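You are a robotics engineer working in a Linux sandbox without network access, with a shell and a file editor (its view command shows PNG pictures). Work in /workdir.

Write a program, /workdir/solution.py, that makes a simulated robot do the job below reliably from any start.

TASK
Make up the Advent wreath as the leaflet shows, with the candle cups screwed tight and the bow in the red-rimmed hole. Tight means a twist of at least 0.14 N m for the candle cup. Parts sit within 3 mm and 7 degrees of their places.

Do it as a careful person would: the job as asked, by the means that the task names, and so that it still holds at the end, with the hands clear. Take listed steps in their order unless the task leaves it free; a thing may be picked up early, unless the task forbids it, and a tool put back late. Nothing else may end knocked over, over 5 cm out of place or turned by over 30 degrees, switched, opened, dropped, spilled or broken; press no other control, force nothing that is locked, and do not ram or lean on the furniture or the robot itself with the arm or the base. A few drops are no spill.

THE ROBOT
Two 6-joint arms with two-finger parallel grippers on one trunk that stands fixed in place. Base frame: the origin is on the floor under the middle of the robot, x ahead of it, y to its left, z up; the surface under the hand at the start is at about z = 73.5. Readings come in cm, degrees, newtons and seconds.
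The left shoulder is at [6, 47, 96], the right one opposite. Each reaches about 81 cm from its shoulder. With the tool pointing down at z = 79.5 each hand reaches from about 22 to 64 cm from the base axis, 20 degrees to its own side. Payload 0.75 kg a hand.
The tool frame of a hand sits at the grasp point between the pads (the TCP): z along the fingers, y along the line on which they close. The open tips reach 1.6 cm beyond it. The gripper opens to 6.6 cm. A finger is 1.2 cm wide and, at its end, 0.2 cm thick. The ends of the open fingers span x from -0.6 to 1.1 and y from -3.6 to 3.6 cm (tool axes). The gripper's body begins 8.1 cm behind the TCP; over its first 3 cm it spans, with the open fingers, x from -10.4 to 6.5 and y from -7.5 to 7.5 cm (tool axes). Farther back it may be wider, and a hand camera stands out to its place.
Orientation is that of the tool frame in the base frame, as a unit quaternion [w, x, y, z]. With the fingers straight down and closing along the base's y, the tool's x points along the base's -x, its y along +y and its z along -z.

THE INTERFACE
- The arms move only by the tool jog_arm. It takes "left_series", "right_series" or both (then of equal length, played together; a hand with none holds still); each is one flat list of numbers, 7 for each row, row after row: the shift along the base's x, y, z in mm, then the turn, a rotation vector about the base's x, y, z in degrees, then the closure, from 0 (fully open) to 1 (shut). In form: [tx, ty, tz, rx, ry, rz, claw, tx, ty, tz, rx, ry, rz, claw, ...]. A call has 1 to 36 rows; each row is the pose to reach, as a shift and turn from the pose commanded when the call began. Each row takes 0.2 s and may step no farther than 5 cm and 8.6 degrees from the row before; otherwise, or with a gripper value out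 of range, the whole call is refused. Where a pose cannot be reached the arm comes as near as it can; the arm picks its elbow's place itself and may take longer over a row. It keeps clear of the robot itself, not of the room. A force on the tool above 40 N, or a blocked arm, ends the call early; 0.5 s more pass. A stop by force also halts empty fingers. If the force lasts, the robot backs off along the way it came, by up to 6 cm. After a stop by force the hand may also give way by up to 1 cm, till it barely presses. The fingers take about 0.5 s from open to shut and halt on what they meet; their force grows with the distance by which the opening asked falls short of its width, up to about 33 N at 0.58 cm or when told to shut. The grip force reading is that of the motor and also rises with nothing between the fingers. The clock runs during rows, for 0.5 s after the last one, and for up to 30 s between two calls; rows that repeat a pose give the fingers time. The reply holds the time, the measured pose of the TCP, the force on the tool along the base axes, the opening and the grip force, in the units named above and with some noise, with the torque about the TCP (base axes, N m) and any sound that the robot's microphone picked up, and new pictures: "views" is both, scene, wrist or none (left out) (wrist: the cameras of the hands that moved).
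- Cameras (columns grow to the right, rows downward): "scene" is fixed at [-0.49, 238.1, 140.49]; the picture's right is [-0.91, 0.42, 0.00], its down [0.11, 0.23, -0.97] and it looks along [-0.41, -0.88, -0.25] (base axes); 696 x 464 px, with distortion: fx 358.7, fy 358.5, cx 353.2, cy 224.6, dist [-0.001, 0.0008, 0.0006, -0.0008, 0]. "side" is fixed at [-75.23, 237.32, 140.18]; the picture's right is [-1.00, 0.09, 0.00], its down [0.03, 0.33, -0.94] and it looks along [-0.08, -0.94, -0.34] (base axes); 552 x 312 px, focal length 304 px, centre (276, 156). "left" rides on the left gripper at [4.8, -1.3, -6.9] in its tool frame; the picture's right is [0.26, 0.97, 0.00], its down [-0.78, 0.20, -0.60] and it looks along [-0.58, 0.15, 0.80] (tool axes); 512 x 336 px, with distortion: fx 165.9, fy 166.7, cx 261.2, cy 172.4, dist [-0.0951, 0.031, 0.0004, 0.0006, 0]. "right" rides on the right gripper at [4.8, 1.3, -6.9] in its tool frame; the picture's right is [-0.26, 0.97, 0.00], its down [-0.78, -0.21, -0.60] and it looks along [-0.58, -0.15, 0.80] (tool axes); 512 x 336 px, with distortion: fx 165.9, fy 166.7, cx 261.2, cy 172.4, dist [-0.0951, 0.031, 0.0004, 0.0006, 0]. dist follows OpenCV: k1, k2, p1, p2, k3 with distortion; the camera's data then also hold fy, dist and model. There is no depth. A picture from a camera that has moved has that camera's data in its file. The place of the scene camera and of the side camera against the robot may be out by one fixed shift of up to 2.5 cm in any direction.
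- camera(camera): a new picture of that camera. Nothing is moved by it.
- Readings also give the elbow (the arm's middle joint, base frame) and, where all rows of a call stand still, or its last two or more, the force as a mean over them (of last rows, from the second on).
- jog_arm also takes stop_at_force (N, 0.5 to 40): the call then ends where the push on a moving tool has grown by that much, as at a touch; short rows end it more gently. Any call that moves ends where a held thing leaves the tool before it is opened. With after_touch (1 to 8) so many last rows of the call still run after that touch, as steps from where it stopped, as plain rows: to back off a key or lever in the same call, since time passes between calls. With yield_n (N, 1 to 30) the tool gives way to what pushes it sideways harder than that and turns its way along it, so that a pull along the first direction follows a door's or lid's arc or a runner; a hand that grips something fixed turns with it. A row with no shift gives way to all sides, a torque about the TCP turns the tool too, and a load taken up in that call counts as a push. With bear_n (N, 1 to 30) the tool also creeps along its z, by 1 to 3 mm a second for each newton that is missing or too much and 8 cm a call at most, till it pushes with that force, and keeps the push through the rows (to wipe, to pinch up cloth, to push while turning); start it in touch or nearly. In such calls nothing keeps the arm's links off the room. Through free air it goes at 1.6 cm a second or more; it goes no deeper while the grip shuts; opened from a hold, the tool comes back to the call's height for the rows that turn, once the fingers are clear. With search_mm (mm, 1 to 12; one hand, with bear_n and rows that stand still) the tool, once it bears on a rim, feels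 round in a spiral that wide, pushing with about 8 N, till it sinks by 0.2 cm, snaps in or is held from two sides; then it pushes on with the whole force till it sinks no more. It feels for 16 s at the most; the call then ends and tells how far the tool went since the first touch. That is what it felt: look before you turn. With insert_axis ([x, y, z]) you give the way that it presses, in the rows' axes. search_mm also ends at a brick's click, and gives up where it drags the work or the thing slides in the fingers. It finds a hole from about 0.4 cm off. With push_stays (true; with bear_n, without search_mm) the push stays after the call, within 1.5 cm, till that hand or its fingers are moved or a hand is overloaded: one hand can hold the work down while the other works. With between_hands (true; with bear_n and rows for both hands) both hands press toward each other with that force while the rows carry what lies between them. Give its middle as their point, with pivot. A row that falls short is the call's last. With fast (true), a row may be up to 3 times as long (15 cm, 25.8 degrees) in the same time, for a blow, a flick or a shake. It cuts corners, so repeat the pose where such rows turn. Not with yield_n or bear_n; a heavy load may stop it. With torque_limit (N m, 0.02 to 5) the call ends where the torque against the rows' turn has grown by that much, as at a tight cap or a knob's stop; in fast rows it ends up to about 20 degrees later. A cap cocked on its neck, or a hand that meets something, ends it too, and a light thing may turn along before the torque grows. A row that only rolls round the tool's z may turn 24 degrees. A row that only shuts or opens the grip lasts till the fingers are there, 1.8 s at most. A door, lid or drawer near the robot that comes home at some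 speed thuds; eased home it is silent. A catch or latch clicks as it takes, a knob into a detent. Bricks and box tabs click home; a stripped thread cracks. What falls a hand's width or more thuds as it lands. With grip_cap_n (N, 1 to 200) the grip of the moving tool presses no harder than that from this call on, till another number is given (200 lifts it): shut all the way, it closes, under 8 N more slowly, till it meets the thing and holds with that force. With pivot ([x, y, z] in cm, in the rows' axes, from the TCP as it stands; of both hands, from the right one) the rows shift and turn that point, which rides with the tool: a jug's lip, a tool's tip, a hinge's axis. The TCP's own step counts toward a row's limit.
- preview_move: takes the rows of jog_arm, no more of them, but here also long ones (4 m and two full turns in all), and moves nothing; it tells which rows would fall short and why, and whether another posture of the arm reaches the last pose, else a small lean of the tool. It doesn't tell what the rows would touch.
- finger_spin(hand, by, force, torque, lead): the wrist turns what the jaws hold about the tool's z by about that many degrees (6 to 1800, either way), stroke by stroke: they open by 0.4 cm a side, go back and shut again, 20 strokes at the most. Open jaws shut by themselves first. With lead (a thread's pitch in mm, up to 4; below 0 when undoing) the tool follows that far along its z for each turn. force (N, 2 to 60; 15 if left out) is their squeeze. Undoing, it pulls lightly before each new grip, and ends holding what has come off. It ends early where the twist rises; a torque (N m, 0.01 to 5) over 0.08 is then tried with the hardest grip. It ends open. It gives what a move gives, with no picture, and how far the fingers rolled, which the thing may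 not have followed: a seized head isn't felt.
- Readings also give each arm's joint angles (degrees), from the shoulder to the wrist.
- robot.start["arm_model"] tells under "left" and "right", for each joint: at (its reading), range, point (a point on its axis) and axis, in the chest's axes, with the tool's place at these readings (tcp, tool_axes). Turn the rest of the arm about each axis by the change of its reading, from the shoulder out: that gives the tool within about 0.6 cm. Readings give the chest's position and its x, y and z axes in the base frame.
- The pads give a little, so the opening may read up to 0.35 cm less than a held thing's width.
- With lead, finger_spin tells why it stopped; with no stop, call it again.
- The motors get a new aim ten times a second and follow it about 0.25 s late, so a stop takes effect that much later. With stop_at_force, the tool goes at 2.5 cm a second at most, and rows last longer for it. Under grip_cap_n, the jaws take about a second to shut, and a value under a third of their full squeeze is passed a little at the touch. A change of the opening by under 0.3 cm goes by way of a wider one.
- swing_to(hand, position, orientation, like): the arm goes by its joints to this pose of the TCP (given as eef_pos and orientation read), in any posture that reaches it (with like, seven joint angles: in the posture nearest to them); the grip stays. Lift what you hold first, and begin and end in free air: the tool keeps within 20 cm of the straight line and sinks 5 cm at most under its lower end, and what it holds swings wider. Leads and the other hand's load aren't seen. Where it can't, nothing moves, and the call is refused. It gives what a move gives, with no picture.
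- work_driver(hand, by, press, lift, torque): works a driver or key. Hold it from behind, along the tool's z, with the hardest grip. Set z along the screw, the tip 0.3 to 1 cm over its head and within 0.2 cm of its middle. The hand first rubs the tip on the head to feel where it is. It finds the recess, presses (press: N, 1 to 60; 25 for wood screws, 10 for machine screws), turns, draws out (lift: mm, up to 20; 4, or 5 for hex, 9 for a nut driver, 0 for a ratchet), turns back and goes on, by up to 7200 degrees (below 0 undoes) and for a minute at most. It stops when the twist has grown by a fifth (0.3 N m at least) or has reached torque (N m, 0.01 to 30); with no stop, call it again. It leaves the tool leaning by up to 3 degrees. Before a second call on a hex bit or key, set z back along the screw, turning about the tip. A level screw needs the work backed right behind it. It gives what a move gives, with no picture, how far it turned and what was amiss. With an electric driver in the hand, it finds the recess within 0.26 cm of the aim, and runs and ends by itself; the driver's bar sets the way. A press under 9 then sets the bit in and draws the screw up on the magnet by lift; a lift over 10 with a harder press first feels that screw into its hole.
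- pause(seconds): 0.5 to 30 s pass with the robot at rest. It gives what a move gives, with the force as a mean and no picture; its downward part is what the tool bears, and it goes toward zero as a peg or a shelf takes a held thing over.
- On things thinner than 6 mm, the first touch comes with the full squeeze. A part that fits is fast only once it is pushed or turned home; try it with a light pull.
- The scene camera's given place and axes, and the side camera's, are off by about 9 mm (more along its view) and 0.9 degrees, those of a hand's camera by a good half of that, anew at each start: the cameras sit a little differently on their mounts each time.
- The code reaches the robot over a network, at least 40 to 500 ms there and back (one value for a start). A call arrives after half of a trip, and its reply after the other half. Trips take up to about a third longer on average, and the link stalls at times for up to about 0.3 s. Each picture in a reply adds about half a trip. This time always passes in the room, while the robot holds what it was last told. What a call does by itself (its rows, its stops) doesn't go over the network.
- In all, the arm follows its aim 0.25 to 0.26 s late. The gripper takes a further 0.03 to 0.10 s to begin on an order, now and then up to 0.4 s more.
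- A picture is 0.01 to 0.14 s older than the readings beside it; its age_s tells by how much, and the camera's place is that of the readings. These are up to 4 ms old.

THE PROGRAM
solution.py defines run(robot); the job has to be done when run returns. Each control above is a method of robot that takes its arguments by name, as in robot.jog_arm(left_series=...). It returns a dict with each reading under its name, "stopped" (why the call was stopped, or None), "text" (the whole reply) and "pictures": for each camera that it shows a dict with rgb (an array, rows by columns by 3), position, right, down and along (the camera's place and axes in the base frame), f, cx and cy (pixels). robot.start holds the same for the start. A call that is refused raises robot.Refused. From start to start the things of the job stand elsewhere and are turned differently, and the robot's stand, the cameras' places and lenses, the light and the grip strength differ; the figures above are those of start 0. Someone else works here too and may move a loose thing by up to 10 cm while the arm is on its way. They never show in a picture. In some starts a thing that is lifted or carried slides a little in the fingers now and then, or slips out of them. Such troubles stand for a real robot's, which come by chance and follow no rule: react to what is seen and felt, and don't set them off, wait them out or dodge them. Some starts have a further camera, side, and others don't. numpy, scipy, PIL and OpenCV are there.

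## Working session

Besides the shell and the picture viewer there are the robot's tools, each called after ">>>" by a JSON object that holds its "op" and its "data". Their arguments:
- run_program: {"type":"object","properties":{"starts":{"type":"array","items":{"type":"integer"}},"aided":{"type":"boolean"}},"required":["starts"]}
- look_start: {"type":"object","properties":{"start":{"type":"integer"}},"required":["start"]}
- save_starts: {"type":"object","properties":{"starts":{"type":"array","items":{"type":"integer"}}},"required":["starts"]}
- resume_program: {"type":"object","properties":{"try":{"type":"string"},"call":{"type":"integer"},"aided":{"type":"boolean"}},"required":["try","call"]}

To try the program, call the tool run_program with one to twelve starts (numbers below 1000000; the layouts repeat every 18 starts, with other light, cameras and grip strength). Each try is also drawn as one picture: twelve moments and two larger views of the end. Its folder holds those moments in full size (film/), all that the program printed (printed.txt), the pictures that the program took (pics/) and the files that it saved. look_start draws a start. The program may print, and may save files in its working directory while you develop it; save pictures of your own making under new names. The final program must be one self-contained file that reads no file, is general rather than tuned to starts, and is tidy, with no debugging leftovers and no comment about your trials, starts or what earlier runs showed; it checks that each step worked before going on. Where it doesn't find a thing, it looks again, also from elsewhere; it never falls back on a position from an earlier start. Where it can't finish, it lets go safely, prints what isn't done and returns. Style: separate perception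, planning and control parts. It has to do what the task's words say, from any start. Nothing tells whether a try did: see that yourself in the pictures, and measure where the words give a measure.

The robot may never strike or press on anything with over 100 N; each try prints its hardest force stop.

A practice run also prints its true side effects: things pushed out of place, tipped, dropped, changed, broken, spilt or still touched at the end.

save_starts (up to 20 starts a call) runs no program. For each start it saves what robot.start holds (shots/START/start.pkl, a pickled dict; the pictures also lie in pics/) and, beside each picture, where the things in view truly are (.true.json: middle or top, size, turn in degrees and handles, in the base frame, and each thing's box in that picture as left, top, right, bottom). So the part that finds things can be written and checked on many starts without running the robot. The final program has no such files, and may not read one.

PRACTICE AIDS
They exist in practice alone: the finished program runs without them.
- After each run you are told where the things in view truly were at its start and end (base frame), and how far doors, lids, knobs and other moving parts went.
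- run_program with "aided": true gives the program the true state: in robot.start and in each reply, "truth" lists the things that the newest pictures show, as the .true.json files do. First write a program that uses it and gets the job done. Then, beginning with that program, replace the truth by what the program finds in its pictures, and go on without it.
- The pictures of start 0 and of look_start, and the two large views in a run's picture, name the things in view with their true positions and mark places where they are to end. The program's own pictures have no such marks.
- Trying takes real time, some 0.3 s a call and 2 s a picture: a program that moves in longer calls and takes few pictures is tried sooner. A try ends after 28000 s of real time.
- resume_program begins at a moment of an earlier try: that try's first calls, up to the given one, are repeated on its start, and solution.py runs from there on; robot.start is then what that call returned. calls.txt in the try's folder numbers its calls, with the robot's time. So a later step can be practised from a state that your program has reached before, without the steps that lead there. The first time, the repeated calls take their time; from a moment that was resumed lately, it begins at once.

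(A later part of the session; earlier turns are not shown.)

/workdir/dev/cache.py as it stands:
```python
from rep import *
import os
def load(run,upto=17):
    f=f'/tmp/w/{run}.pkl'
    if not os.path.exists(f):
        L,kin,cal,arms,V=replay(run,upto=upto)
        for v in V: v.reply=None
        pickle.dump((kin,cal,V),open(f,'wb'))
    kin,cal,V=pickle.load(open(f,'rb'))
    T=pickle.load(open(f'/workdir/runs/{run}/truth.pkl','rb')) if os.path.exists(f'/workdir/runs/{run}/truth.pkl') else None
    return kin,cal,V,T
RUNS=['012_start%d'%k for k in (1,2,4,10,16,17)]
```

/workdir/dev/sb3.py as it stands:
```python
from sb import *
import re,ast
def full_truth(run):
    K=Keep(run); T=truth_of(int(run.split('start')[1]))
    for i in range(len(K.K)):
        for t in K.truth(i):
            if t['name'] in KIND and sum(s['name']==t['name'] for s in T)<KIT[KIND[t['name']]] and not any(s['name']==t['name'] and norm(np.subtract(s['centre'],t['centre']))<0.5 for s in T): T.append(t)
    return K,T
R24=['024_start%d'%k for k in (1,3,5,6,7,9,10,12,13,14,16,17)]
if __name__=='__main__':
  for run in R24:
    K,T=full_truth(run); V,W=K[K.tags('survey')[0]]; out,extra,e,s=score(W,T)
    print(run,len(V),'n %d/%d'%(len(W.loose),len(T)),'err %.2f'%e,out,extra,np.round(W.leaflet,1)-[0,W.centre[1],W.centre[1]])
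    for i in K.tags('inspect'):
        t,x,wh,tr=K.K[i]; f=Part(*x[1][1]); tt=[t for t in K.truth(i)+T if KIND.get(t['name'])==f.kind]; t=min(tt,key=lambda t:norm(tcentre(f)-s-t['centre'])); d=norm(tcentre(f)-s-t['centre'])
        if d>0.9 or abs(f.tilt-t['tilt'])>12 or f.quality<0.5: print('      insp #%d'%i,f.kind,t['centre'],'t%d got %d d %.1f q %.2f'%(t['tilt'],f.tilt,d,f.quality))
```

```bash
cd /workdir; cat src/20_shapes.py; cat src/40_perception.py
```

```text
# ======================================================================
# Models of the parts and of the hand
# ======================================================================

MATERIALS = ("red", "gold", "cone", "wood", "purple", "pink", "rack", "grey", "green", "bare")


def dome(middle, radius, angles):
    return [(middle + radius * np.sin(angle * RAD), radius * np.cos(angle * RAD)) for angle in angles]


class Shape:
    """A solid of revolution: convex pieces of (height, radius), stacked from the end that goes into the wreath."""

    SLANTS = 60

    def __init__(self, middle, pieces, spacing=0.3, shank=2.3):
        self.middle, self.spacing, self.shank = middle, spacing, shank
        self.materials = [MATERIALS.index(material) for material, _ in pieces]
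        self.profiles = [np.array(profile, float) - [middle, 0] for _, profile in pieces]
        self.profile = np.vstack(self.profiles)
        self.width = self.profile[:, 1].max()
        self.top = self.profile[:, 0].max()

    def radius(self, height):
        """Radius at heights counted from the middle."""
        return np.max([np.interp(height, *profile.T, left=0, right=0) for profile in self.profiles], axis=0)

    def depth(self, axes):
        """How far the lowest point lies under the middle."""
        rise = axes[..., 2:]
        return np.max(self.profile[:, 1] * np.sqrt(1 - np.minimum(rise ** 2, 1)) - self.profile[:, 0] * rise, axis=-1)

    def silhouette(self, slant):
        """Visible outline seen from a slant to the axis: rows of point, normal, piece and length."""
        frame = np.array([[-np.cos(slant), 0, np.sin(slant)], [0, 1, 0]])
        ways = heading(np.arange(1.5, 360, 3))[:, :2]
        normals = ways @ frame
        outward = unit(normals[:, :2])
        reaches = [np.c_[normals[:, 2], norm(normals[:, :2])] @ profile.T for profile in self.profiles]
        rows = []
        for piece, (profile, reach) in enumerate(zip(self.profiles, reaches)):
            height, radius = profile[reach.argmax(axis=1)].T
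            corners = np.c_[outward * radius[:, None], height]
            corners = np.vstack([corners, corners[:1]])
            run = np.r_[0, np.cumsum(norm(np.diff(corners @ frame.T, axis=0)) + 1e-9)]
            count = int(run[-1] / (self.spacing * (0.6 if radius.max() < 0.6 else 1))) + 1
            stations = (np.arange(count) + 0.5) * run[-1] / count
            points, ahead, behind = (np.transpose([np.interp(stations + lead, run, column, period=run[-1])
                                                   for column in corners.T]) for lead in (0, 0.08, -0.08))
            normal = unit((ahead - behind) @ frame.T)[:, ::-1] * [1, -1] @ frame
            seen = np.ones(count, bool)
            for neighbour, (its_profile, its_reach) in enumerate(zip(self.profiles, reaches)):
                if neighbour != piece:
                    covers = (points @ normals.T < its_reach.max(axis=1) + 0.04).all(axis=1)
                    hides = (neighbour > piece) == (slant < np.pi / 2) or abs(slant - np.pi / 2) < 0.2
                    joins = norm(points[:, :2]) < np.interp(points[:, 2], *its_profile.T, left=0, right=0)
                    seen &= ~(covers & (hides or self.materials[neighbour] == self.materials[piece]) | joins)
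            rows.append(np.c_[points, normal, np.full(count, piece), np.full(count, run[-1] / count)][seen])
        return np.vstack(rows)

    def outlines(self):
        """Silhouettes for all slants, padded with rows of no length."""
        found = [self.silhouette((step + 0.5) * np.pi / self.SLANTS) for step in range(self.SLANTS)]
        table = np.zeros((self.SLANTS, max(map(len, found)), 8), np.float32)
        for step, rows in enumerate(found):
            table[step, :len(rows)] = rows
        return table

    def field(self):
        """Distance from the surface over height and radius, in cells of half a millimetre."""
        solid = np.arange(0, 12, 0.05) < self.radius(np.arange(-12, 12, 0.05))[:, None]
        return np.float32(0.05 * (ndimage.distance_transform_edt(~solid) - ndimage.distance_transform_edt(solid)))


STEM = ("wood", [(0, 0.05), (0.22, 0.285), (2.4, 0.285)])
CAP = ("gold", [(2.2, 0.48), (2.9, 0.48)])
BALL = dome(4.22, 1.6, range(-90, 91, 6))
CANDLE = [(0, 1.08), (11.7, 1.05), (12.9, 0.25)]
SHAPES = {
    "cup": Shape(2.3, [("gold", [(0, 1.1), (1.1, 1.1)]), ("gold", [(1.0, 1.75), (1.3, 1.9)]),
                       ("gold", [(1.2, 1.27), (3.3, 1.27)])], shank=-1),
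    "bow": Shape(3.2, [STEM, ("red", [(2.2, 1.6), (2.5, 2.5), (3.1, 2.68), (3.9, 2.35), (4.7, 1.55), (5.15, 0.6)])],
                 0.4),
    "cone": Shape(3.5, [STEM, ("cone", [(2.2, 0.6), (2.5, 1.15), (2.9, 1.43), (3.5, 1.53), (4.2, 1.43), (5.0, 1.18),
                                        (5.8, 0.82), (6.35, 0.42)])]),
    "gold": Shape(4.22, [STEM, CAP, ("gold", BALL)]),
    "red": Shape(4.22, [STEM, CAP, ("red", BALL)]),
    "purple": Shape(6.5, [("purple", CANDLE)], 0.4),
    "pink": Shape(6.5, [("pink", CANDLE)], 0.4),
    "hole": Shape(0, [("bare", [(-0.02, 0.65), (0, 0.65)])], 0.15, -1),
    "disc": Shape(0, [("bare", [(-0.02, 0.9), (0, 0.9)])], 0.18, -1),
}
BAUBLES = ("gold", "red")
PICKS = ("bow", "cone") + BAUBLES
CANDLES = ("purple", "pink")


class Part:
    """A part's kind, the place of its middle, and its axis, which points away from its foot."""

    def __init__(self, kind, centre, axis, quality=1.0):
        self.kind, self.shape, self.quality = kind, SHAPES[kind], quality
        self.centre, self.axis = np.array(centre, float), unit(axis)

    @property
    def foot(self):
        return self.centre - self.shape.middle * self.axis

    @property
    def tilt(self):
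        return angle_between(self.axis, UP)

    def moved(self, place, axes):
        """The same part, taken from a frame's own axes into the frame's surroundings."""
        return Part(self.kind, place + axes @ self.centre, axes @ self.axis, self.quality)

    def within(self, place, axes):
        return self.moved(-axes.T @ place, axes.T)

    def distance(self, points):
        """From the part's surface, for points within 12 cm of it."""
        offset = points - self.centre
        height = offset @ self.axis
        radius = np.sqrt(np.maximum(np.sum(offset * offset, axis=-1) - height ** 2, 0))
        field = self.shape.field
        return field[np.clip((height + 12.025) / 0.05, 0, len(field) - 1).astype(int),
                     np.minimum(radius / 0.05 + 0.5, field.shape[1] - 1).astype(int)]

    def spheres(self):
        """Centres and radii of spheres that stand in for the part."""
        heights = np.linspace(0.3 - self.shape.middle, self.shape.top - 0.5, 7)
        return self.centre + heights[:, None] * self.axis, self.shape.radius(heights)

    def hull(self, margin=0.0):
        """Points round each convex piece of the part."""
        circle = heading(np.arange(0, 360, 30))[:, :2] @ basis(self.axis)
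        return [np.vstack([self.centre + (height + sign * margin) * self.axis + (radius + margin) * circle
                           for height, radius in profile for sign in (1, -1)]) for profile in self.shape.profiles]


def standing(kind, foot):
    return Part(kind, foot + SHAPES[kind].middle * UP, UP)


def finger_section(z):
    """A finger's extent along the tool's x, and its thickness, at a level along the tool's z."""
    return (np.interp(z, [-6.3, 1.5], [-3.3, -0.6]), np.interp(z, [-7.3, -3.8, 1.5], [2.3, 2.8, 1.05]),
            np.interp(z, [-5.1, 1.5], [2.7, 0.2]))


def finger_corners(gap, sign):
    z = np.linspace(-7.3, 1.5, 12)
    low, high, thickness = finger_section(z)
    return np.vstack([np.c_[x, sign * (gap / 2 + share * thickness), z] for x in (low, high) for share in (0, 1)])


@functools.cache
def hand_spheres(gap):
    """Centres (tool frame) and radii of spheres that enclose the hand, with more room far from the tips."""
    rows = [(-0.5, y, -9.4, 3.2) for y in (-5.6, -1.9, 1.9, 5.6)] + [(0, 0, z, 4.2) for z in (-13, -16.5, -20)]
    rows += [(x, y, z, 3.1) for x, z in ((-8.2, -10.3), (-6.5, -12)) for y in (-0.8, 0.8)]
    rows += [(5, y, -7.7, 2.1) for y in (-1.2, 1.2)]
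    for z in (1.4, 0.8, 0, -1, -2.2, -3.6, -5.3):
        low, high, thickness = finger_section(z)
        for x in np.linspace(low + thickness / 2, high - thickness / 2, 3):
            rows += [(x, sign * (gap + thickness) / 2, z, thickness / 2 + 0.06 * (1.5 - z)) for sign in (1, -1)]
    rows = np.array(rows, float)
    return rows[:, :3], rows[:, 3]


# ======================================================================
# Perception: the parts, by matching their outlines in several views
# ======================================================================

RANDOM = np.random.default_rng(0)


def ramp(x, none, full):
    return np.clip((x - none) / (full - none), 0, 1)


def chroma(rgb):
    """Redness, and green against magenta, which shadows leave unchanged."""
    r, g, b = np.moveaxis(np.log(rgb + 4), -1, 0)
    return r - g, 2 * g - r - b


def grain(rgb):
    """Texture in every direction at once, which straight edges lack."""
    grey = np.log(rgb.mean(axis=2) + 8)
    dx, dy = cv2.Sobel(grey, cv2.CV_32F, 1, 0) / 8, cv2.Sobel(grey, cv2.CV_32F, 0, 1) / 8
    xx, xy, yy = (cv2.GaussianBlur(product, (0, 0), 1.5) for product in (dx * dx, dx * dy, dy * dy))
    return np.sqrt(np.maximum((xx + yy) / 2 - np.hypot((xx - yy) / 2, xy), 0))


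def material_maps(rgb, white):
    """How much each pixel looks like each material, with the board's chroma as the white balance."""
    rgb = rgb.astype(np.float32)
    smooth = cv2.GaussianBlur(rgb, (0, 0), 0.6)
    redness, tint = (channel - np.float32(level) for channel, level in zip(chroma(smooth), white))
    blueness = -redness - tint
    warm = ramp(redness, -0.17, -0.09)
    red = ramp(redness, 0.35, 0.6) * ramp(tint, -0.3, -0.5) * ramp(blueness - redness, -0.25, -0.45)
    green = ramp(redness, -0.2, -0.32) * ramp(tint, 0.05, 0.2)
    gold = ramp(tint, 0.17, 0.33) * ramp(redness, -0.3, -0.2)
    glare = ramp(smooth[..., 1], 240, 250) * ramp(cv2.GaussianBlur(gold, (0, 0), 4), 0.1, 0.25)
    wax = ramp(tint, -0.3, -0.45) * ramp(blueness - redness, -0.55, -0.35)
    violet = ramp(cv2.GaussianBlur(wax * (blueness - redness), (0, 0), 2) / (cv2.GaussianBlur(wax, (0, 0), 2) + 1e-3),
                  0.15, 0.3)
    brown = ramp(tint, -0.55, -0.4) * ramp(tint, -0.04, -0.1) * (1 - red)
    scaly = np.clip(2.3 * ramp(grain(rgb), 0, 0.11) + 2.8 * np.minimum(redness, 0.2) - 5.9 * tint - 1.17, 0, 1)
    maps = {"red": red, "gold": np.maximum(gold, glare), "purple": wax * violet, "pink": wax * (1 - violet),
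            "cone": scaly * ramp(redness, -0.1, -0.03) * ramp(redness, 0.57, 0.47) * ramp(tint, -0.42, -0.2),
            "wood": warm * ramp(tint, -0.02, 0.07) * ramp(tint, 0.5, 0.35),
            "rack": brown * ramp(blueness, 0.3, 0.2) * ramp(redness, -0.08, -0.02),
            "grey": ramp(blueness, 0.1, 0.17) * ramp(redness, -0.03, -0.09) * (1 - green),
            "green": green, "bare": 1 - green}
    return np.array([maps[material] for material in MATERIALS], np.float32)


def sample(image, pixels):
    """An image's values at any array of pixels; zero outside it."""
    flat = np.clip(pixels, -9, 30000).astype(np.float32).reshape(-1, 2)
    padded = np.resize(flat, (len(flat) // 1000 + 1, min(len(flat), 1000), 2))
    values = cv2.remap(image, padded, None, cv2.INTER_LINEAR).reshape(-1, *image.shape[2:])
    return values[:len(flat)].reshape(pixels.shape[:-1] + image.shape[2:])


def board_chroma(views, centre):
    """The colour of the board inside the wreath, as a camera shows it."""
    points = centre + np.vstack([radius * heading(np.arange(0, 360, 30)) for radius in (1.5, 3.5, 5.5)])
    colours = np.vstack([sample(view.rgb, view.project(points)) for view in views]).astype(np.float32)
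    return np.median(chroma(colours[(colours[:, 0] > 100) & (colours[:, 0] < 250)]), axis=1)


def covered(view, hulls):
    """The same view with the convex hulls of some sets of points struck from what it can see."""
    mask = np.ones((view.height, view.width), np.uint8)
    for points in hulls:
        points = points[(points - view.place) @ view.axes[:, 2] > 0.5]
        if len(points) > 2:
            pixels = np.clip(view.project(points), -3000, 3000).astype(np.int32)
            cv2.fillConvexPoly(mask, cv2.convexHull(pixels), 0)
    view = copy.copy(view)
    view.clear = view.clear * cv2.erode(mask, np.ones((3, 3), np.uint8), borderValue=0)
    return view


def finger_hulls(place, axes, gap):
    return [place + finger_corners(gap, sign) @ axes.T for sign in (1, -1)]


def prepared(view, white):
    """The view with its material maps, and a mask of what its own fingers leave clear."""
    view.maps = np.uint8(255 * material_maps(view.rgb, white))
    view.clear = np.ones((view.height, view.width), np.uint8)
    return covered(view, finger_hulls(*view.tool, view.gap))


def outline_in(view, shape, centres, axes):
    """Outline pixels of many poses of a shape, their outward step per cm, their pieces and their lengths."""
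    sight = unit(view.place - centres)
    along = np.sum(sight * axes, axis=1)
    facing = unit(sight - along[:, None] * axes + 1e-6)
    frames = np.stack([facing, np.cross(axes, facing), axes], axis=1).astype(np.float32)
    rows = shape.outlines[(np.arccos(np.clip(along, -0.9999, 0.9999)) / np.pi * Shape.SLANTS).astype(int)]
    points = centres[:, None].astype(np.float32) + rows[..., :3] @ frames
    pixels = view.project(points)
    outward = 10 * (view.project(points + 0.1 * rows[..., 3:6] @ frames) - pixels)
    return pixels, outward, rows[..., 6].astype(int), rows[..., 7], rows[..., 2] + shape.middle


def evidence(view, shape, centres, axes, reach, stem=1.5):
    """For each outline point: how well the picture supports it (about -1 to 1), and its weight.
    The end that goes into a hole counts stem times as much."""
    pixels, outward, pieces, lengths, heights = outline_in(view, shape, centres, axes)
    thin = np.array([profile[:, 1].max() < 0.6 for profile in shape.profiles])[pieces]
    pixel = unit(outward)
    step = np.where(thin[..., None], min(reach, 0.15), reach) * outward + 0.5 * pixel
    sheet = view.maps.reshape(-1, view.width)
    layer = np.stack([np.zeros_like(pieces), view.height * np.array(shape.materials)[pieces]], axis=-1)
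    inner, outer = (sample(sheet, pixels + layer + sign * step) / np.float32(255) for sign in (-1, 1))
    across = sample(view.rgb, pixels + 0.9 * pixel).astype(np.float32), sample(view.rgb, pixels - 0.9 * pixel)
    contrast = norm(across[0] - across[1]) / (norm(across[0] + across[1]) + 40)
    edge = contrast / (contrast + 0.06)
    support = 0.6 * (inner - outer) + 0.5 * (inner - 0.8) + 1.2 * (edge - 0.45)
    seen = sample(view.clear, pixels - step) * sample(view.clear, pixels + step)
    return support, lengths * seen * np.where(heights < shape.shank, stem, 1)


def match(shape, views, centres, axes, reach, stem=1.5):
    """Total support of many poses of a shape, in cm of outline."""
    axes = np.broadcast_to(axes, centres.shape)
    return sum(np.sum(np.multiply(*evidence(view, shape, centres, axes, reach, stem)), axis=1) for view in views)


def quality(part, views, stem=1.5):
    """Mean support along the outline that the views show; less if they show little of it."""
    found = [evidence(view, part.shape, part.centre[None], part.axis[None], 0.2, stem) for view in views]
    whole = part.shape.outlines[..., 7].sum(axis=1).mean()
    return sum(np.sum(support * weights) for support, weights in found) / (
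        sum(np.sum(weights) for _, weights in found) + 0.2 * whole)


def breed(score, guesses, shake, rounds=14, brood=160):
    """Improve guesses by mixing the best; score(guesses, reach) looks ever closer. Returns the best and its score."""
    for left in np.linspace(1, 0, rounds):
        scores = score(guesses, 0.06 + 0.24 * left)
        best = guesses[np.argsort(-scores)[:int(10 + 22 * left)]]
        a, b, c = best[RANDOM.integers(len(best), size=(3, brood))]
        noise = RANDOM.normal(size=a.shape) * (0.012 + 0.13 * left ** 2) * shake
        guesses = np.vstack([best, a + RANDOM.uniform(0, 0.8, (brood, 1)) * (b - c) + noise])
    return best[norm(best - best[0]) < 0.3].mean(axis=0), scores.max()


def fit(kind, views, centres, axes, prior, upright=False, stem=1.5):
    """The pose of a part that the views and a prior support most, starting from guesses. Returns it and its score."""
    shape = SHAPES[kind]
    lever = max(shape.middle - 1, 2.0)

    def score(poses, reach):
        places, pointers = poses[:, :3], unit(poses[:, 3:])
        slack = (norm(poses[:, 3:]) - lever) ** 2
        return match(shape, views, places, pointers, reach, stem) + prior(places, pointers) - slack

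    guesses = np.hstack([centres, lever * np.broadcast_to(UP if upright else axes, centres.shape)])
    best, total = breed(score, guesses, np.repeat([1, 0 if upright else 1.5], 3))
    part = Part(kind, best[:3], best[3:])
    part.quality = quality(part, views, min(stem, 1.5))
    return part, total


def scatter(spread, count=500):
    return RANDOM.normal(size=(count, 3)) * spread


def among(view, kind, near, rivals):
    """A view of a part near a point, less the rivals that hide it or that it can't be told from."""
    material = SHAPES[kind].materials[-1]
    return covered(view, [hull for rival in rivals for hull in rival.hull(0.1) if norm(rival.centre - near) < 20 and (
        rival.shape.materials[-1] == material or norm(rival.centre - view.place) < norm(near - view.place))])


def fit_resting(kind, views, near, world, rivals):
    """A part near a given point and among some rivals, which lies anyhow or stands upright, maybe in a hole."""
    shape = SHAPES[kind]
    views = [among(view, kind, near, rivals) for view in views]
    rivals = [rival for rival in rivals if norm(rival.centre - near) < 10]
    steep = (0.95, 0.99) if kind in PICKS else (0.7, 0.87)
    highest = world.RIM + 1.2 if world.on_wreath(near) else 0

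    def prior(centres, axes):
        lowest, upright = centres[:, 2] - shape.depth(axes) - world.board, axes[:, 2] > 0.999
        floating = np.where(upright, 5 * len(views) * np.clip(lowest - highest - 0.6, 0, 0.8),
                            1.5 * np.clip(lowest - highest - 0.7, 0, 2))
        unstable = ramp(axes[:, 2], *steep) + (kind == "cup") * ramp(np.abs(axes[:, 2] - 0.15), 0.35, 0.25)
        toppling = 2 * len(views) * unstable * ~upright
        crowding = sum(np.maximum(0.8 * shape.width - rival.distance(centres), 0) for rival in rivals)
        return (-12 * np.maximum(-1.3 - lowest, 0) - floating - toppling - 3 * (axes[:, 2] < -0.7) - 8 * crowding
                - 3 * np.maximum(norm(centres - near) - 0.6 * shape.middle, 0))

    starts = np.repeat([near, np.r_[near[:2], world.board + shape.middle]], 250, axis=0)
    best, most = fit(kind, views, starts + scatter(0.7), UP, prior, upright=True, stem=0)
    most += (1.5 if kind == "cup" else 0.3 * shape.middle) * len(views)
    centre, spread = near, 0.7
    for _ in range(3):
        part, support = fit(kind, views, centre + scatter(spread, 700), unit(scatter(1, 700)), prior)
        if support > most:
            best, most = part, support
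        centre, spread = best.centre, 0.08 if kind in BAUBLES else 0.3
    return best


def fit_seated(seat, views, rivals):
    """An upright part at about its seat."""
    views = [among(view, seat.kind, seat.centre, rivals) for view in views]
    return fit(seat.kind, views, seat.centre + scatter(0.4), UP,
               lambda centres, axes: -2 * norm(centres - seat.centre) ** 2, upright=True, stem=0)[0]


def fit_held(expected, views, tool, spread):
    """A part in the fingers, within about a spread (cm) of where it is expected."""
    place, axes = tool

    def prior(centres, pointers):
        grasp = centres + np.sum((place - centres) * pointers, axis=1)[:, None] * pointers
        return -(((grasp - place) @ axes[:, 1] / 0.5) ** 2 + (norm(centres - expected.centre) / (2 * spread)) ** 2
                 + (norm(pointers - expected.axis) * 1.5 / spread) ** 2)

    guesses = expected.centre + scatter(spread / 2, 800), unit(expected.axis + scatter(spread / 3, 800))
    return fit(expected.kind, views, *guesses, prior, stem=3.0)[0]


def offset_of(part, view, within):
    """The shift across the line of sight that lays a known part on its picture, and how well it then fits."""
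    across, stem = np.array(basis(unit(part.centre - view.place))), 1.5 * (part.tilt > 1)

    def score(shifts, reach):
        support = match(part.shape, [view], part.centre + shifts @ across, part.axis, reach, stem)
        return support - (norm(shifts) / within) ** 2

    steps = np.arange(-within, within + 0.01, 0.1)
    shift = breed(score, np.array(list(itertools.product(steps, steps))), 0.5, rounds=8, brood=80)[0] @ across
    return shift, quality(part.moved(shift, np.eye(3)), [view], stem)


def consensus(views, points, materials):
    """How much the views agree that points are of each material, and how many views' worth see them."""
    total, weight = 0, 0
    for view in views:
        pixels, offset = view.project(points), view.place - points
        share = sample(view.clear, pixels) * ramp(norm(offset), 50, 28) * ramp(offset[..., 2] / norm(offset), 0.3, 0.7)
        total = total + share * [sample(view.maps[MATERIALS.index(name)], pixels) / 255 for name in materials]
        weight = weight + share
    return total / (weight + 0.1), weight


def best_views(views, point, count=4):
    """The nearest views that show all round a point, from different sides."""
    ring = point + np.vstack([2.2 * heading(np.arange(0, 360, 45)), [UP, -UP]])
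    costs = np.array([norm(view.place - point) + 60 * (1 - sample(view.clear, view.project(ring)).mean())
                      for view in views])
    sights = unit([view.place - point for view in views])
    chosen = []
    while len(chosen) < count and costs.min() < (50 if len(chosen) < 2 else 42):
        chosen.append(costs.argmin())
        costs += 10 * ramp(angle_between(sights, sights[chosen[-1]]), 25, 5)
        costs[chosen[-1]] = np.inf
    return [views[index] for index in chosen]


LOOKS = {"red": ("red", "bow"), "gold": ("gold", "cup"), "cone": ("cone",), "purple": ("purple",), "pink": ("pink",)}


def without(views, parts, margin=0.25):
    return [covered(view, [hull for part in parts for hull in part.hull(margin)]) for view in views]


def sightings_of(views, world, kinds, area):
    """Kinds and points at which the views agree on a part's material, within an area (low and high corner)."""
    looks = {material: [kind for kind in alike if kind in kinds] for material, alike in LOOKS.items()}
    levels = world.board + np.array([0.7, 1.9, 3.3, 4.7, 7.0, 10.0])
    grid = np.stack(np.meshgrid(*(np.arange(low, high, 0.5) for low, high in np.transpose(area)), levels,
                                indexing="ij"), axis=-1)
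    votes, weight = consensus(views, grid, list(looks))
    open_air = (world.fixed_distance(grid.reshape(-1, 3)).reshape(weight.shape) > 0.3) * ramp(weight, 0.5, 1.2)
    for (material, alike), vote in zip(looks.items(), votes):
        vote = ndimage.gaussian_filter(vote * open_air, (1.3, 1.3, 0))
        vote[..., -2] = 1.2 * vote[..., -3:].mean(axis=-1) * (material in CANDLES)
        vote[..., -1] = 0
        peaks = (vote == ndimage.maximum_filter(vote, (5, 5, 11))) & (vote > 0.25)
        points = grid[peaks][np.argsort(-vote[peaks])][:5 + 2 * sum(kinds[kind] for kind in alike)]
        yield from itertools.product(alike, points)


def detect(views, world, wanted, area):
    """Loose parts within an area that the world doesn't know yet; wanted counts how many of each kind there may be."""

    def fitted(kind, point, rivals):
        near = best_views(views, point, 6 if kind in CANDLES else 5)
        return fit_resting(kind, near, point, world, rivals) if len(near) > 1 else Part(kind, point, UP, 0)

    parts = []
    for least in (0.5, 0.4, 0.33):
        known = world.parts() + parts
        lacking = wanted - collections.Counter(part.kind for part in parts)
        if not lacking:
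            break
        found = [fitted(kind, point, known) for kind, point in sightings_of(without(views, known), world, lacking, area)
                 if all(part.distance(point) > 0.3 for part in known)]
        for part in sorted(found, key=lambda part: -part.quality):
            apart = all(max(rival.distance(part.centre), part.distance(rival.centre)) > 0.5 for rival in known + parts)
            if part.quality > least and apart and sum(rival.kind == part.kind for rival in parts) < wanted[part.kind]:
                parts.append(part)
    for index, part in enumerate(parts):
        parts[index] = fitted(part.kind, part.centre, world.parts() + parts[:index] + parts[index + 1:])
    return [part for part in parts if part.quality > 0.3]


def showing(view, points, places=None, axes=None):
    """How well a view shows some points or, with tool poses, how well like views from there would."""
    if places is None:
        places, axes = view.tool[0][None], view.tool[1][None]
    turns = axes @ view.tool[1].T
    moved = view.tool[0] + (points - places[:, None]) @ turns
    sights = (view.place - moved) @ np.swapaxes(turns, 1, 2)
    clear = sample(cv2.erode(view.clear, np.ones((19, 19), np.uint8), borderValue=0), view.project(moved))
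    return clear * ramp(norm(sights), 42, 28) * ramp(unit(sights)[..., 2], 0.5, 0.7), unit(sights)


def novelty(sights, earlier):
    """How much views along some sights add to earlier ones, given as what they showed and their sights."""
    fresh = 1.0
    for shown, theirs in earlier:
        fresh = fresh * (1 - 0.8 * shown * ramp(np.sum(sights * theirs, axis=-1), 0.87, 0.985))
    return fresh


def hints(views, world, points):
    """How much some points' surroundings look as if a part lay there that the world doesn't know."""
    level = world.level(1.6)[::2, ::2]
    (*colours, cone), _ = consensus(without(views, world.parts(), 0.5), level, ["red", "gold", "purple", "pink", "cone"])
    vote = np.maximum(sum(colours), 0.8 * cone) * (world.fixed_distance(level.reshape(-1, 3)) > -3).reshape(cone.shape)
    vote = ndimage.maximum_filter(ndimage.gaussian_filter(np.float32(vote), 1.5), 9)
    return ramp(sample(vote, (points[:, 1::-1] - world.area[0, ::-1]) / (2 * world.CELL)), 0.2, 0.4)


def fit_wreath(views, world, slide, twist):
    """The shift and turn of the wreath, within given bounds, that lay its marks and parts on the views."""
    groups = collections.defaultdict(list)
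    for index in range(len(SITES)):
        groups[world.topmost(index).kind].append(world.topmost(index).centre - world.centre)

    def score(guesses, reach):
        total = -np.sum((guesses / [slide, slide, RING * twist * RAD]) ** 2, axis=1)
        for kind, offsets in groups.items():
            centres = world.centre + apply(about_z(guesses[:, 2, None] / RING / RAD), offsets) + guesses[:, None] * [1, 1, 0]
            support = match(SHAPES[kind], views, centres.reshape(-1, 3), UP, reach, 0) / SHAPES[kind].width
            total += support.reshape(len(guesses), -1).sum(axis=1)
        return total

    guesses = RANDOM.uniform(-1, 1, (700, 3)) * [slide, slide, RING * twist * RAD]
    x, y, arc = breed(score, guesses, 1.0, rounds=8, brood=60)[0]
    return np.array([x, y, 0]), arc / RING / RAD


def ring_centre(views, world):
    """Where the green ring lies, however far it was moved."""
    (green,), weight = consensus(views, world.level(2.0), ["green"])
    radius = np.hypot(*np.mgrid[-70:71, -70:71]) * world.CELL
    band = np.float32(np.abs(radius - RING) < 2.7) - 0.7 * np.float32(np.abs(np.abs(radius - RING) - 4.2) < 1)
    fit = cv2.filter2D(np.float32(green), -1, band, borderType=cv2.BORDER_CONSTANT)
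    return np.r_[world.cells[np.unravel_index(fit.argmax(), fit.shape)], world.centre[2]]
```

```bash
cd /workdir; ls runs | tail -30; ls runs/025_start18; cat dev/tr.py; cat dev/lg.sh; cat dev/cu.py; cat dev/v8.py; cat dev/kp.py
```

```text
023_start4
023_start5
023_start6
023_start7
023_start8
023_start9
024_start1
024_start10
024_start12
024_start13
024_start14
024_start16
024_start17
024_start3
024_start5
024_start6
024_start7
024_start9
025_start18
025_start19
025_start20
025_start21
025_start22
025_start23
025_start24
025_start25
025_start26
025_start27
025_start28
025_start30
calls.pkl
calls.txt
dev.log
film
film.png
keep.pkl
pics
printed.txt
solution.py

import os as _os, pickle as _pk, traceback as _tb, time as _time
np.set_printoptions(precision=2,suppress=True,linewidth=220)
_LOG=open('dev.log','w'); _KEEP=open('keep.pkl','wb'); _R=[None]; _N=[0]
def _plain(x):
    if isinstance(x,View):
        d={k:v for k,v in x.__dict__.items() if k not in('maps','rgb','clear')}; d['png']=cv2.imencode('.png',x.rgb)[1]; d['clearpng']=cv2.imencode('.png',x.clear)[1]; return ('View',d)
    if isinstance(x,Part): return ('Part',(x.kind,x.centre,x.axis,x.quality))
    if isinstance(x,World): return ('World',{k:_plain(v) for k,v in x.__dict__.items() if k!='cells'})
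    if isinstance(x,(list,tuple)): return [_plain(v) for v in x]
    return x
def trace(*a,keep=None):
    tag=''
    if keep is not None:
        tag='#%d'%_N[0]; _N[0]+=1; _pk.dump((a[0].strip(),_plain(keep),_R[0].job.white,_R[0].truth),_KEEP); _KEEP.flush()
    print('[%d]'%_R[0].n,*[('%.2f'%x if isinstance(x,float) else x) for x in a],tag,file=_LOG,flush=True)
class Rec:
    def __init__(s,robot):
        s._r=robot; s.start=robot.start; s.Refused=robot.Refused; s.n=0; s.truth=None; s.pics=0; s.log=open('calls.pkl','wb')
    def __getattr__(s,n):
        f=getattr(s._r,n)
        def g(**kw):
            s.n+=1; t0=_time.time(); r=f(**kw); r['wall']=_time.time()-t0; s.pics+=len(r.get('pictures') or ())
            if r.get('pictures') and r.get('truth'): s.truth=r['truth']
            _pk.dump((s.n,n,kw,{k:v for k,v in r.items() if k not in('pictures','truth')}),s.log)
            if r.get('stopped') or 'sound' in r['text'] or 'short' in r['text']: trace('      !!',said(r))
            return r
        return g
def true_of(name,near):
    T=_R[0].truth or []; T=T['things'] if isinstance(T,dict) else T
    name={'red':'red b','purple':'purple c'}.get(name,name); t=[x for x in T if name in x['name']]
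    if not t: return None
    x=min(t,key=lambda x:norm(np.array(x['centre'])-near)); return x['centre'],x['yaw'],x['tilt']
START=int(_os.getcwd().split('start')[-1]) if 'start' in _os.getcwd() else -1
def said(r): return ' / '.join(l for l in r['text'].split('\n') if not l.startswith(('left_','right_','chest','time','left joints','right joints','truth')))[:400]
def exp(job): job.make_up()
class Enough(BaseException): pass
_adv=Job.advance; _T0=_time.time(); LIMIT=5400; _BAD=[0]
def _advance(job,site,kind):
    if _time.time()-_T0>LIMIT or _BAD[0]>=18: raise Enough
    trace('TIME',round(_time.time()-_T0),round(job.arms.reply['time']),'cpu',round(_time.process_time()))
    try: return _adv(job,site,kind)
    except job.troubles: _BAD[0]+=1; raise
    except Exception: _BAD[0]+=6; trace('CRASH',_tb.format_exc()); raise Trouble('crash')
Job.advance=_advance
def run(robot):
    _R[0]=robot=Rec(robot); t0=_time.time()
    try:
        robot.job=job=Job(robot); exp(job)
    except Enough: print('enough')
    except Exception: trace(_tb.format_exc()); print(_tb.format_exc()[-200:])
    trace('END calls',robot.n,'pics',robot.pics,'wall',round(_time.time()-t0),'cpu',round(_time.process_time())); robot.log.close()
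#!/bin/bash
# lg.sh run from to [extra-exclude]
awk -v a=$2 -v b=$3 '{n=substr($1,2)+0} n>=a&&n<=b' /workdir/runs/$1/dev.log | grep -vE "${4:-travel|  back |  scan |TIME|  dry |  lower |  site }" | sed -E 's/ +/ /g; s/\[ /[/g; s/ \]/]/g; s/the commanded pose is now the measured one//; s/\(the readings are from after the stop[^)]*\)//' | cut -c1-${W:-190}
import re,sys,glob,numpy as np
def nums(l,k=1): return np.array(re.findall(r'\[([^\]]*)\]',l)[k].split(),float)
for f in sorted(glob.glob(f'/workdir/runs/{sys.argv[1]}_*/dev.log')):
    out=[]; kind=''
    for l in open(f):
        if 'STEP' in l:
            kind=l.split()[3]
            if kind=='cup': out.append('\n   |'+l.split()[2]) if not out or last!=l.split()[2] else out.append('|')
            last=l.split()[2]
        if kind!='cup': continue
        if '  move ' in l: out.append(l.split()[2][0].upper()+('' if 'None' in l else '*'))
        if '  held ' in l: out.append('t%.0f'%float(l.split('tilt')[1].split()[0]))
        if '  landed ' in l: out.append('(%.0f'%nums(l)[2])
        if '  felt ' in l: v=nums(l); out.append('>%.0f,%.0f,%.1f)'%tuple(v))
        if 'crept' in l: out.append('c%s'%l.split()[2])
        if '  span ' in l: out.append('ln%.0f'%float(l.split('lean')[1].split()[0]))
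        if 'TROUBLE' in l: out.append('!'+''.join(w[0] for w in l.split()[2:8]))
        if 'confirm' in l: out.append('z%.1f'%nums(l)[2])
    print(f.split('/')[-2][4:],*out)
from sb3 import *
ims=[]; KK={}
for a in sys.argv[1:]:
    run,ii=a.split(':'); K=KK.get(run) or Keep(run); KK={run:K}
    for i in ii.split(','):
        x=K[int(i)]; V,f=x[0],x[1]
        for v in V[:2]:
            c=f.foot+min(f.shape.middle,3.5)*f.axis*0.8; im=crop(v,c,4.5 if f.kind!='cup' else 3.6,250,[f]); cv2.putText(im,'%s #%s t%.0f q%.2f'%(run[9:],i,f.tilt,f.quality),(2,12),0,0.45,(0,255,255),1); ims.append(im)
while len(ims)%6: ims.append(0*ims[0])
cv2.imwrite('/workdir/view/s.png',np.vstack([np.hstack(ims[i:i+6]) for i in range(0,len(ims),6)]))
from viz import *
from calls import stream
def unplain(x,white):
    if isinstance(x,tuple) and len(x)==2 and x[0]=='View':
        v=View.__new__(View); d=dict(x[1]); v.rgb=cv2.imdecode(d.pop('png'),1); cl=cv2.imdecode(d.pop('clearpng'),0); v.__dict__.update(d)
        v.maps=np.uint8(255*material_maps(v.rgb,white[v.side])); v.clear=cl; return v
    if isinstance(x,tuple) and len(x)==2 and x[0]=='Part': return Part(*x[1])
    if isinstance(x,tuple) and len(x)==2 and x[0]=='World':
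        w=World.__new__(World); w.__dict__.update({k:unplain(v,white) for k,v in x[1].items()})
        w.cells=np.stack(np.meshgrid(*(np.arange(l,h,w.CELL) for l,h in w.area.T),indexing='ij'),axis=-1); return w
    if isinstance(x,list): return [unplain(v,white) for v in x]
    return x
class Keep:
    def __init__(s,run): s.K=stream(f'/workdir/runs/{run}/keep.pkl')
    def __getitem__(s,i): t,x,white,truth=s.K[i]; return unplain(x,white)
    def tags(s,tag): return [i for i,k in enumerate(s.K) if k[0]==tag]
    def truth(s,i): T=s.K[i][3] or []; return T['things'] if isinstance(T,dict) else T
```

```bash
cd /workdir; export OMP_NUM_THREADS=1; python3 dev/cu.py 025 | head -90
```

```text
start18 
   |8 L* | R t7 t4 t1 (-0 >-2,-0,-6.3) ln6 c0.27 z0.5 
   |5 L t3 (-0 >-1,0,-5.0) ln20 c0.43 z0.4 
   |12 L* | R t9 t4 t1 (-3 >2,1,-8.5) ln7 c0.29 z0.5 
   |1 L t3 t2 (-3 >0,-1,-4.4) ln21 c0.21 z0.5
start19 
   |8 L* | R t3 t10 !tccbpi | R t4 t2 (-3 >-1,-0,-4.9) ln25 !sir4(h | R ln26 c0.07 c0.36 z0.1 
   |5 L t6 t6 t3 (-4 >-2,1,-7.4) ln11 !sir5(h | L ln0 c0.37 z0.2 
   |12 L t4 t3 (3 >-3,-2,-2.4) t3 (1 >-2,-2,-4.7) ln5 c0.29 z0.5 
   |1 L t6 t1 (-1 >-1,-1,-5.9) ln5 c0.21 z0.3
start20 
   |8 L* | R t5 t3 (-2 >0,1,-5.0) ln5 !tfmtc | !tcinlt | L* | R !sir5(h | R t2 (-3 >-3,-1,-6.5) ln1 !sir8(h | R ln0 c0.02 c0.33 z0.2 
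   |5 L !tfmtc | L t14 t4 (-1 >-0,-0,-5.0) ln6 c0.37 z0.3 
   |12 L t2 (-1 >0,1,-4.9) ln26 c0.35 z0.2 | R ln0 c0.30 z0.3 
   |1 R* | L t4 t0 (-3 >-0,1,-7.4) ln3 !sir4(h | L ln0 !sir4(h | L ln0 c0.34 z0.6
start21 
   |8 L* | R t5 t6 !oor | R t10 t1 (2 >-3,-2,-3.5) ln4 c0.37 z0.3 
   |5 L t13 t9 t3 (-0 >-1,1,-6.0) ln4 c0.22 z0.3 
   |12 L t10 t1 (7 >12,-3,1.0) t7 t3 (3 >-4,2,-1.1) t9 t2 (2 >-1,4,-3.2) t6 t3 (3 >1,-0,2.7) t2 t2 (4 >1,-0,4.0) !oor | R t3 t2 (-1 >0,2,-6.2) ln15 c0.03 c0.31 z0.3 
   |1 L t6 t1 (-1 >0,2,-8.0) ln13 c0.33 z0.2 | L ln0 c0.24 z0.5
start22 
   |8 L* | R t8 t8 t1 (-1 >0,1,-7.2) ln19 !tfmtc | R ln18 c0.01 !tfmtc | R ln26 c0.04 c0.03 c0.05 c-0.06 c-0.09 !tfmtc | L ln26 c0.04 c0.04 c0.23 z0.2 
   |5 L t8 t4 t1 (-4 >-0,-1,-7.7) ln5 c0.21 z0.4 
   |12 L t9 t10 !tccbpi | L t4 t5 t4 (1 >-0,-2,0.5) t7 t1 (2 >-1,-3,0.4) t2 (-0 >-1,1,-5.8) ln21 c-0.01 c0.21 z0.3 
   |1 L t4 t1 (-2 >-0,1,-4.4) ln4 c0.21 z0.3
start23 
   |8 L* | R t4 t4 t2 (-1 >-1,-1,-6.5) ln3 c0.30 z0.3 
   |5 !tcinlt | L t1 (1 >-2,1,-4.8) ln10 c0.28 z0.3 
   |12 L t6 t2 (-1 >-0,2,-3.5) ln12 c0.26 z0.3 
   |1 L t2 (-0 >-1,-0,-7.0) ln11 c-0.03 c0.27 z0.3
start24 
   |8 L* | R t9 !oor | R t12 t1 (0 >0,-0,-6.0) ln4 c0.29 z0.3 
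   |5 L t8 t10 t8 t7 t7 t3 (2 >0,-1,1.8) t2 (1 >0,1,1.3) t3 (2 >0,-2,2.0) t4 t2 (2 >0,-1,2.4) t1 (2 >0,1,2.6) t10 t7 t12 t2 (2 >-6,0,-1.8) t7 !tcwgi | L t11 t5 t1 (3 >-2,-0,-3.2) t2 (1 >-2,-0,-4.4) ln3 c0.03 c0.48 z0.5 
   |12 L t18 !tccbpi | R t12 t3 (0 >-0,-0,-5.9) ln6 c0.42 z0.5 
   |1 L t8 t5 t4 (1 >-1,1,-4.7) ln4 c0.36 z0.6
start25 
   |8 L* | R t4 t8 t4 (3 >3,5,2.2) t7 !tccbpi | R t3 t1 (-1 >1,-1,-6.7) ln12 c0.25 z0.4 
   |5 L t8 t0 (1 >-2,1,-5.1) ln2 c0.23 z0.5 
   |12 L t5 t2 (1 >0,1,-4.0) ln15 !tfmtc | !tchm | R ln0 c0.20 z0.4 
   |1 L t4 t3 (-2 >-0,-0,-7.7) ln5 c-0.03 c-0.01 c0.12 c0.27 z-0.2 | R !sir7(h | L !sir5(h | L !Tsir5( !Ttcso !tcso | L ln0 c0.20 z0.6
start26 
   |8 L* | R t3 t2 (1 >-2,0,-3.4) ln4 c0.26 z0.5 
   |5 L !sir7(h | L t15 t7 t1 (0 >-0,-1,-5.6) ln2 c0.27 z0.3 
   |12 L t6 t2 (2 >-1,-1,0.3) t7 t0 (-0 >-0,1,-5.3) ln15 c-0.01 c0.27 z0.4 
   |1 L t3 (-1 >-0,-1,-2.4) t5 t3 (1 >-2,-0,-3.2) t2 (1 >-1,1,-4.5) ln7 c0.38 z0.3
start27 
   |8 L* | !tcinlt | L* | R t4 t4 (-0 >-1,-3,-6.0) ln5 c0.22 z0.5 
   |5 L t10 t0 (1 >-1,2,-4.2) ln5 c0.27 z0.4 
   |12 L* | R t6 t2 (-0 >-2,1,-6.1) ln7 c0.21 z0.4 
   |1 L t5 t1 (-2 >1,0,-6.7) ln15 c0.10 c0.53 z0.3
start28 
   |8 L* | R t2 (1 >-2,-0,-4.7) ln9 c0.06 c0.32 z0.3 
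   |5 L t4 t2 (-2 >-0,-0,-6.8) ln4 c0.28 z0.4 
   |12 L t16 t4 t2 (5 >1,-4,4.6) t5 t0 (2 >-0,0,-1.2) t3 (2 >-1,3,-2.6) t6 !sir2(h | R t6 t5 t2 (2 >-0,3,1.5) t4 !trafs | R t3 (-1 >-0,-2,-6.4) ln1 c0.27 z0.6 
   |1 L t2 (-2 >1,0,-9.6) ln1 c-0.03 c0.29 z0.6
start30 
   |8 L* | R t8 t4 t2 (1 >-2,-1,-3.9) ln23 c0.32 z0.2 
   |5 L t10 t1 (1 >-4,2,-2.8) t3 (1 >-4,1,-2.6) t4 t2 (1 >-4,3,0.8) t3 (1 >-2,-2,-2.9) t4 t1 (1 >-1,-1,-2.5) t2 (1 >0,-2,1.2) t3 (-2 >-1,1,-2.6) t2 (2 >2,1,2.2) t3 (1 >-2,-1,-2.5) t3 (1 >-2,-1,-2.2) t1 (1 >-1,-0,-2.2) t1 (2 >-1,-1,-1.7) t2 (2 >-4,-2,-1.8) !tcwgi | L t7 t3 (-1 >-1,0,-2.3) t3 (-3 >1,-1,-6.2) ln7 c0.29 z0.4 
   |12 L t4 t3 (1 >-2,-0,-5.9) ln5 !tfmtc | L ln0 c0.44 z0.3 
   |1 L t1 (-3 >0,2,-8.1) ln0 c0.33 z0.6
```

```bash
cd /workdir/dev; export OMP_NUM_THREADS=1; cat viz.py | head -60; grep -n "held" ../runs/025_start30/dev.log | head -30 | cut -c1-170
```

```text
from cache import *
import time
KIND={'pine cone pick':'cone','red bauble pick':'red','gold bauble pick':'gold','bow pick':'bow','candle cup':'cup','purple candle':'purple','pink candle':'pink'}
KIT={'cup':4,'bow':1,'cone':4,'gold':2,'red':2,'purple':3,'pink':1}
def crop(v,c,half=4.5,size=190,parts=(),m=None):
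    p=v.project(c); k=norm(v.project(c+0.1*basis(unit(c-v.place))[0])-p)*10; s=size/(2*half*k)
    M=np.array([[s,0,size/2-s*p[0]],[0,s,size/2-s*p[1]]])
    src=v.rgb[:,:,::-1] if m is None else cv2.cvtColor(v.maps[m],cv2.COLOR_GRAY2BGR)
    im=cv2.warpAffine(np.ascontiguousarray(src),M,(size,size),flags=cv2.INTER_CUBIC)
    if hasattr(v,'clear'):
        cl=cv2.warpAffine(v.clear,M,(size,size)); im[cl==0]=im[cl==0]*0.6+np.array([50,0,0])
    for part in parts:
        px,out,pc,ln,hh=outline_in(v,part.shape,part.centre[None],part.axis[None])
        for q in px[0][ln[0]>0]:
            q=M@[*q,1]; cv2.circle(im,tuple(np.int32(np.clip(q,-999,999)*4)),3,(255,255,0),-1,cv2.LINE_AA,2)
    return im
def loaded(run):
    kin,cal,V,T=load(run)
    b={s:board_chroma([v for v in V if v.side==s and v.i<=17],cal.values[:3]-3*UP) for s in SIDES}
    return kin,cal,[prepared(v,b[v.side]) for v in V],T
def worldmap(w,V,ppc=5):
    xs=np.arange(w.area[1,0],w.area[0,0],-1/ppc); ys=np.arange(w.area[1,1],w.area[0,1],-1/ppc)
    P=np.stack(np.broadcast_arrays(xs[:,None],ys[None],w.board+2),-1); acc=0;ww=1e-9
    for v in V:
        px=v.project(P); d=P-v.place; k=sample(v.clear,px)*(-d[...,2]/norm(d))**12/norm(d)**2
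        acc=acc+sample(v.rgb,px)*k[...,None]; ww=ww+k
    im=np.uint8(acc/ww[...,None])[:,:,::-1].copy(); F=P.reshape(-1,3)
    def con(m,col): cv2.drawContours(im,cv2.findContours(np.uint8(m.reshape(P.shape[:2])),cv2.RETR_LIST,1)[0],-1,col,1)
    con(w.slab_distance(F,w.to_rack,w.board+2.5)<0.05,(0,0,255)); con(w.slab_distance(F,w.to_board,99)<0.05,(255,0,0)); con(w.fixed_distance(F)<0,(0,255,0))
    to=lambda p:(int((w.area[1,1]-p[1])*ppc),int((w.area[1,0]-p[0])*ppc))
    for p in w.parts():
        cv2.line(im,to(p.centre),to(p.foot),(255,255,0),1); cv2.putText(im,'%s%d'%(p.kind[:2],p.tilt),to(p.centre+[2,2,0]),0,0.35,(0,0,0),1)
    return im
def tcentre(p): return p.foot+p.axis*(p.shape.middle+p.shape.top)/2
def compare(w,T):
    used=set()
    for t in T:
        k=KIND.get(t['name']); 
        if k is None: continue
        c=[(norm(tcentre(p)-t['centre']),i) for i,p in enumerate(w.loose) if p.kind==k]
        d,i=min(c) if c else (99,None)
        if d>2.5: print('   MISSING',k,t['centre'],t['tilt'])
        else:
            used.add(i); p=w.loose[i]
            if abs(p.tilt-t['tilt'])>14: print('   TILT',k,t['centre'],t['tilt'],round(p.tilt),round(p.quality,2))
    print('   extra',[(p.kind,p.centre,round(p.quality,2)) for i,p in enumerate(w.loose) if i not in used],'minq',round(min(p.quality for p in w.loose),2))
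82:[82]     held foot [-0.36 -0.02  0.12] tilt 8.10 q 0.65 offset [-0.07  0.    0.04] #8
85:[85]     held foot [ 0.11 -0.   -0.03] tilt 4.40 q 0.77 offset [-0.07 -0.01  0.01] #10
88:[88]     held foot [-0.07 -0.03 -0.04] tilt 2.00 q 0.71 offset [-0.05 -0.03  0.02] #12
93:[93]       !! the right tool went since the first touch: [-0.25, -0.21, -0.45] / stopped in row 2 (right hand): it sank and bears again, or is held from two sides; the
94:[93]     felt [-1.71 -0.83 -3.91] the right tool went since the first touch: [-0.25, -0.21, -0.45] / stopped in row 2 (right hand): it sank and bears again, or is held
150:[171]     held foot [-0.02  0.2   0.33] tilt 9.50 q 0.63 offset [-0.02  0.03 -0.03] #17
153:[174]     held foot [ 0.01 -0.02  0.02] tilt 0.70 q 0.62 offset [-0.    0.03 -0.02] #19
159:[180]     held foot [ 0.04  0.   -0.  ] tilt 2.70 q 0.55 offset [ 0.02  0.04 -0.02] #21
166:[187]     held foot [ 0.14 -0.07  0.06] tilt 4.10 q 0.69 offset [ 0.01  0.09 -0.04] #23
169:[190]     held foot [ 0.09 -0.15 -0.05] tilt 2.40 q 0.68 offset [ 0.05  0.06 -0.01] #25
175:[196]     held foot [-0.15  0.04  0.01] tilt 3.20 q 0.67 offset [ 0.02  0.04 -0.02] #27
180:[201]       !! the left tool went since the first touch: [-0.23, 0.15, -0.41] / stopped in row 2 (left hand): it sank and bears again, or is held from two sides; the 
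181:[201]     felt [-1.56 -1.63 -2.89] the left tool went since the first touch: [-0.23, 0.15, -0.41] / stopped in row 2 (left hand): it sank and bears again, or is held 
183:[203]     held foot [ 0.08 -0.08 -0.05] tilt 4.50 q 0.61 offset [ 0.01  0.03 -0.02] #29
186:[206]     held foot [-0.01  0.09 -0.01] tilt 1.20 q 0.62 offset [ 0.02  0.03 -0.01] #31
192:[212]     held foot [-0.01 -0.02 -0.03] tilt 1.60 q 0.65 offset [ 0.02  0.04 -0.02] #33
198:[218]     held foot [-0.03  0.11 -0.04] tilt 3.10 q 0.67 offset [ 0.03  0.04 -0.01] #35
204:[224]     held foot [ 0.03 -0.21  0.05] tilt 1.60 q 0.60 offset [ 0.05  0.05 -0.02] #37
211:[231]     held foot [-0.03  0.16 -0.07] tilt 3.20 q 0.60 offset [ 0.02  0.05 -0.03] #39
218:[238]     held foot [ 0.07  0.05 -0.02] tilt 3.30 q 0.70 offset [ 0.03  0.04 -0.02] #41
223:[243]       !! the left tool went since the first touch: [-0.26, 0.07, -0.35] / stopped in row 2 (left hand): it sank and bears again, or is held from two sides; the 
224:[243]     felt [-1.99 -0.57 -2.18] the left tool went since the first touch: [-0.26, 0.07, -0.35] / stopped in row 2 (left hand): it sank and bears again, or is held 
226:[245]     held foot [ 0.05 -0.07 -0.03] tilt 0.90 q 0.64 offset [ 0.03  0.05 -0.01] #43
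233:[252]     held foot [-0.02 -0.03  0.02] tilt 1.10 q 0.57 offset [ 0.04  0.05 -0.03] #45
240:[259]     held foot [-0.06 -0.03 -0.  ] tilt 1.90 q 0.63 offset [ 0.01  0.03 -0.02] #47
245:[264]       !! the left tool went since the first touch: [-0.53, 0.01, -0.35] / stopped in row 2 (left hand): it sank and bears again, or is held from two sides; the 
246:[264]     felt [-4.22 -1.55 -1.77] the left tool went since the first touch: [-0.53, 0.01, -0.35] / stopped in row 2 (left hand): it sank and bears again, or is held 
270:[290]     held foot [-0.14  0.19  0.45] tilt 7.00 q 0.68 offset [-0.   -0.01  0.02] #52
273:[294]     held foot [ 0.01 -0.12 -0.12] tilt 2.90 q 0.74 offset [-0.   -0.    0.01] #54
278:[299]     held foot [-0.02  0.02 -0.32] tilt 3.40 q 0.70 offset [-0.1  -0.    0.04] #56
```

```bash
cd /workdir/dev; export OMP_NUM_THREADS=1; python3 v8.py 025_start30:8,12,17,19,21,23,29,31,41,45,52,56
```

```text
(no output)
```

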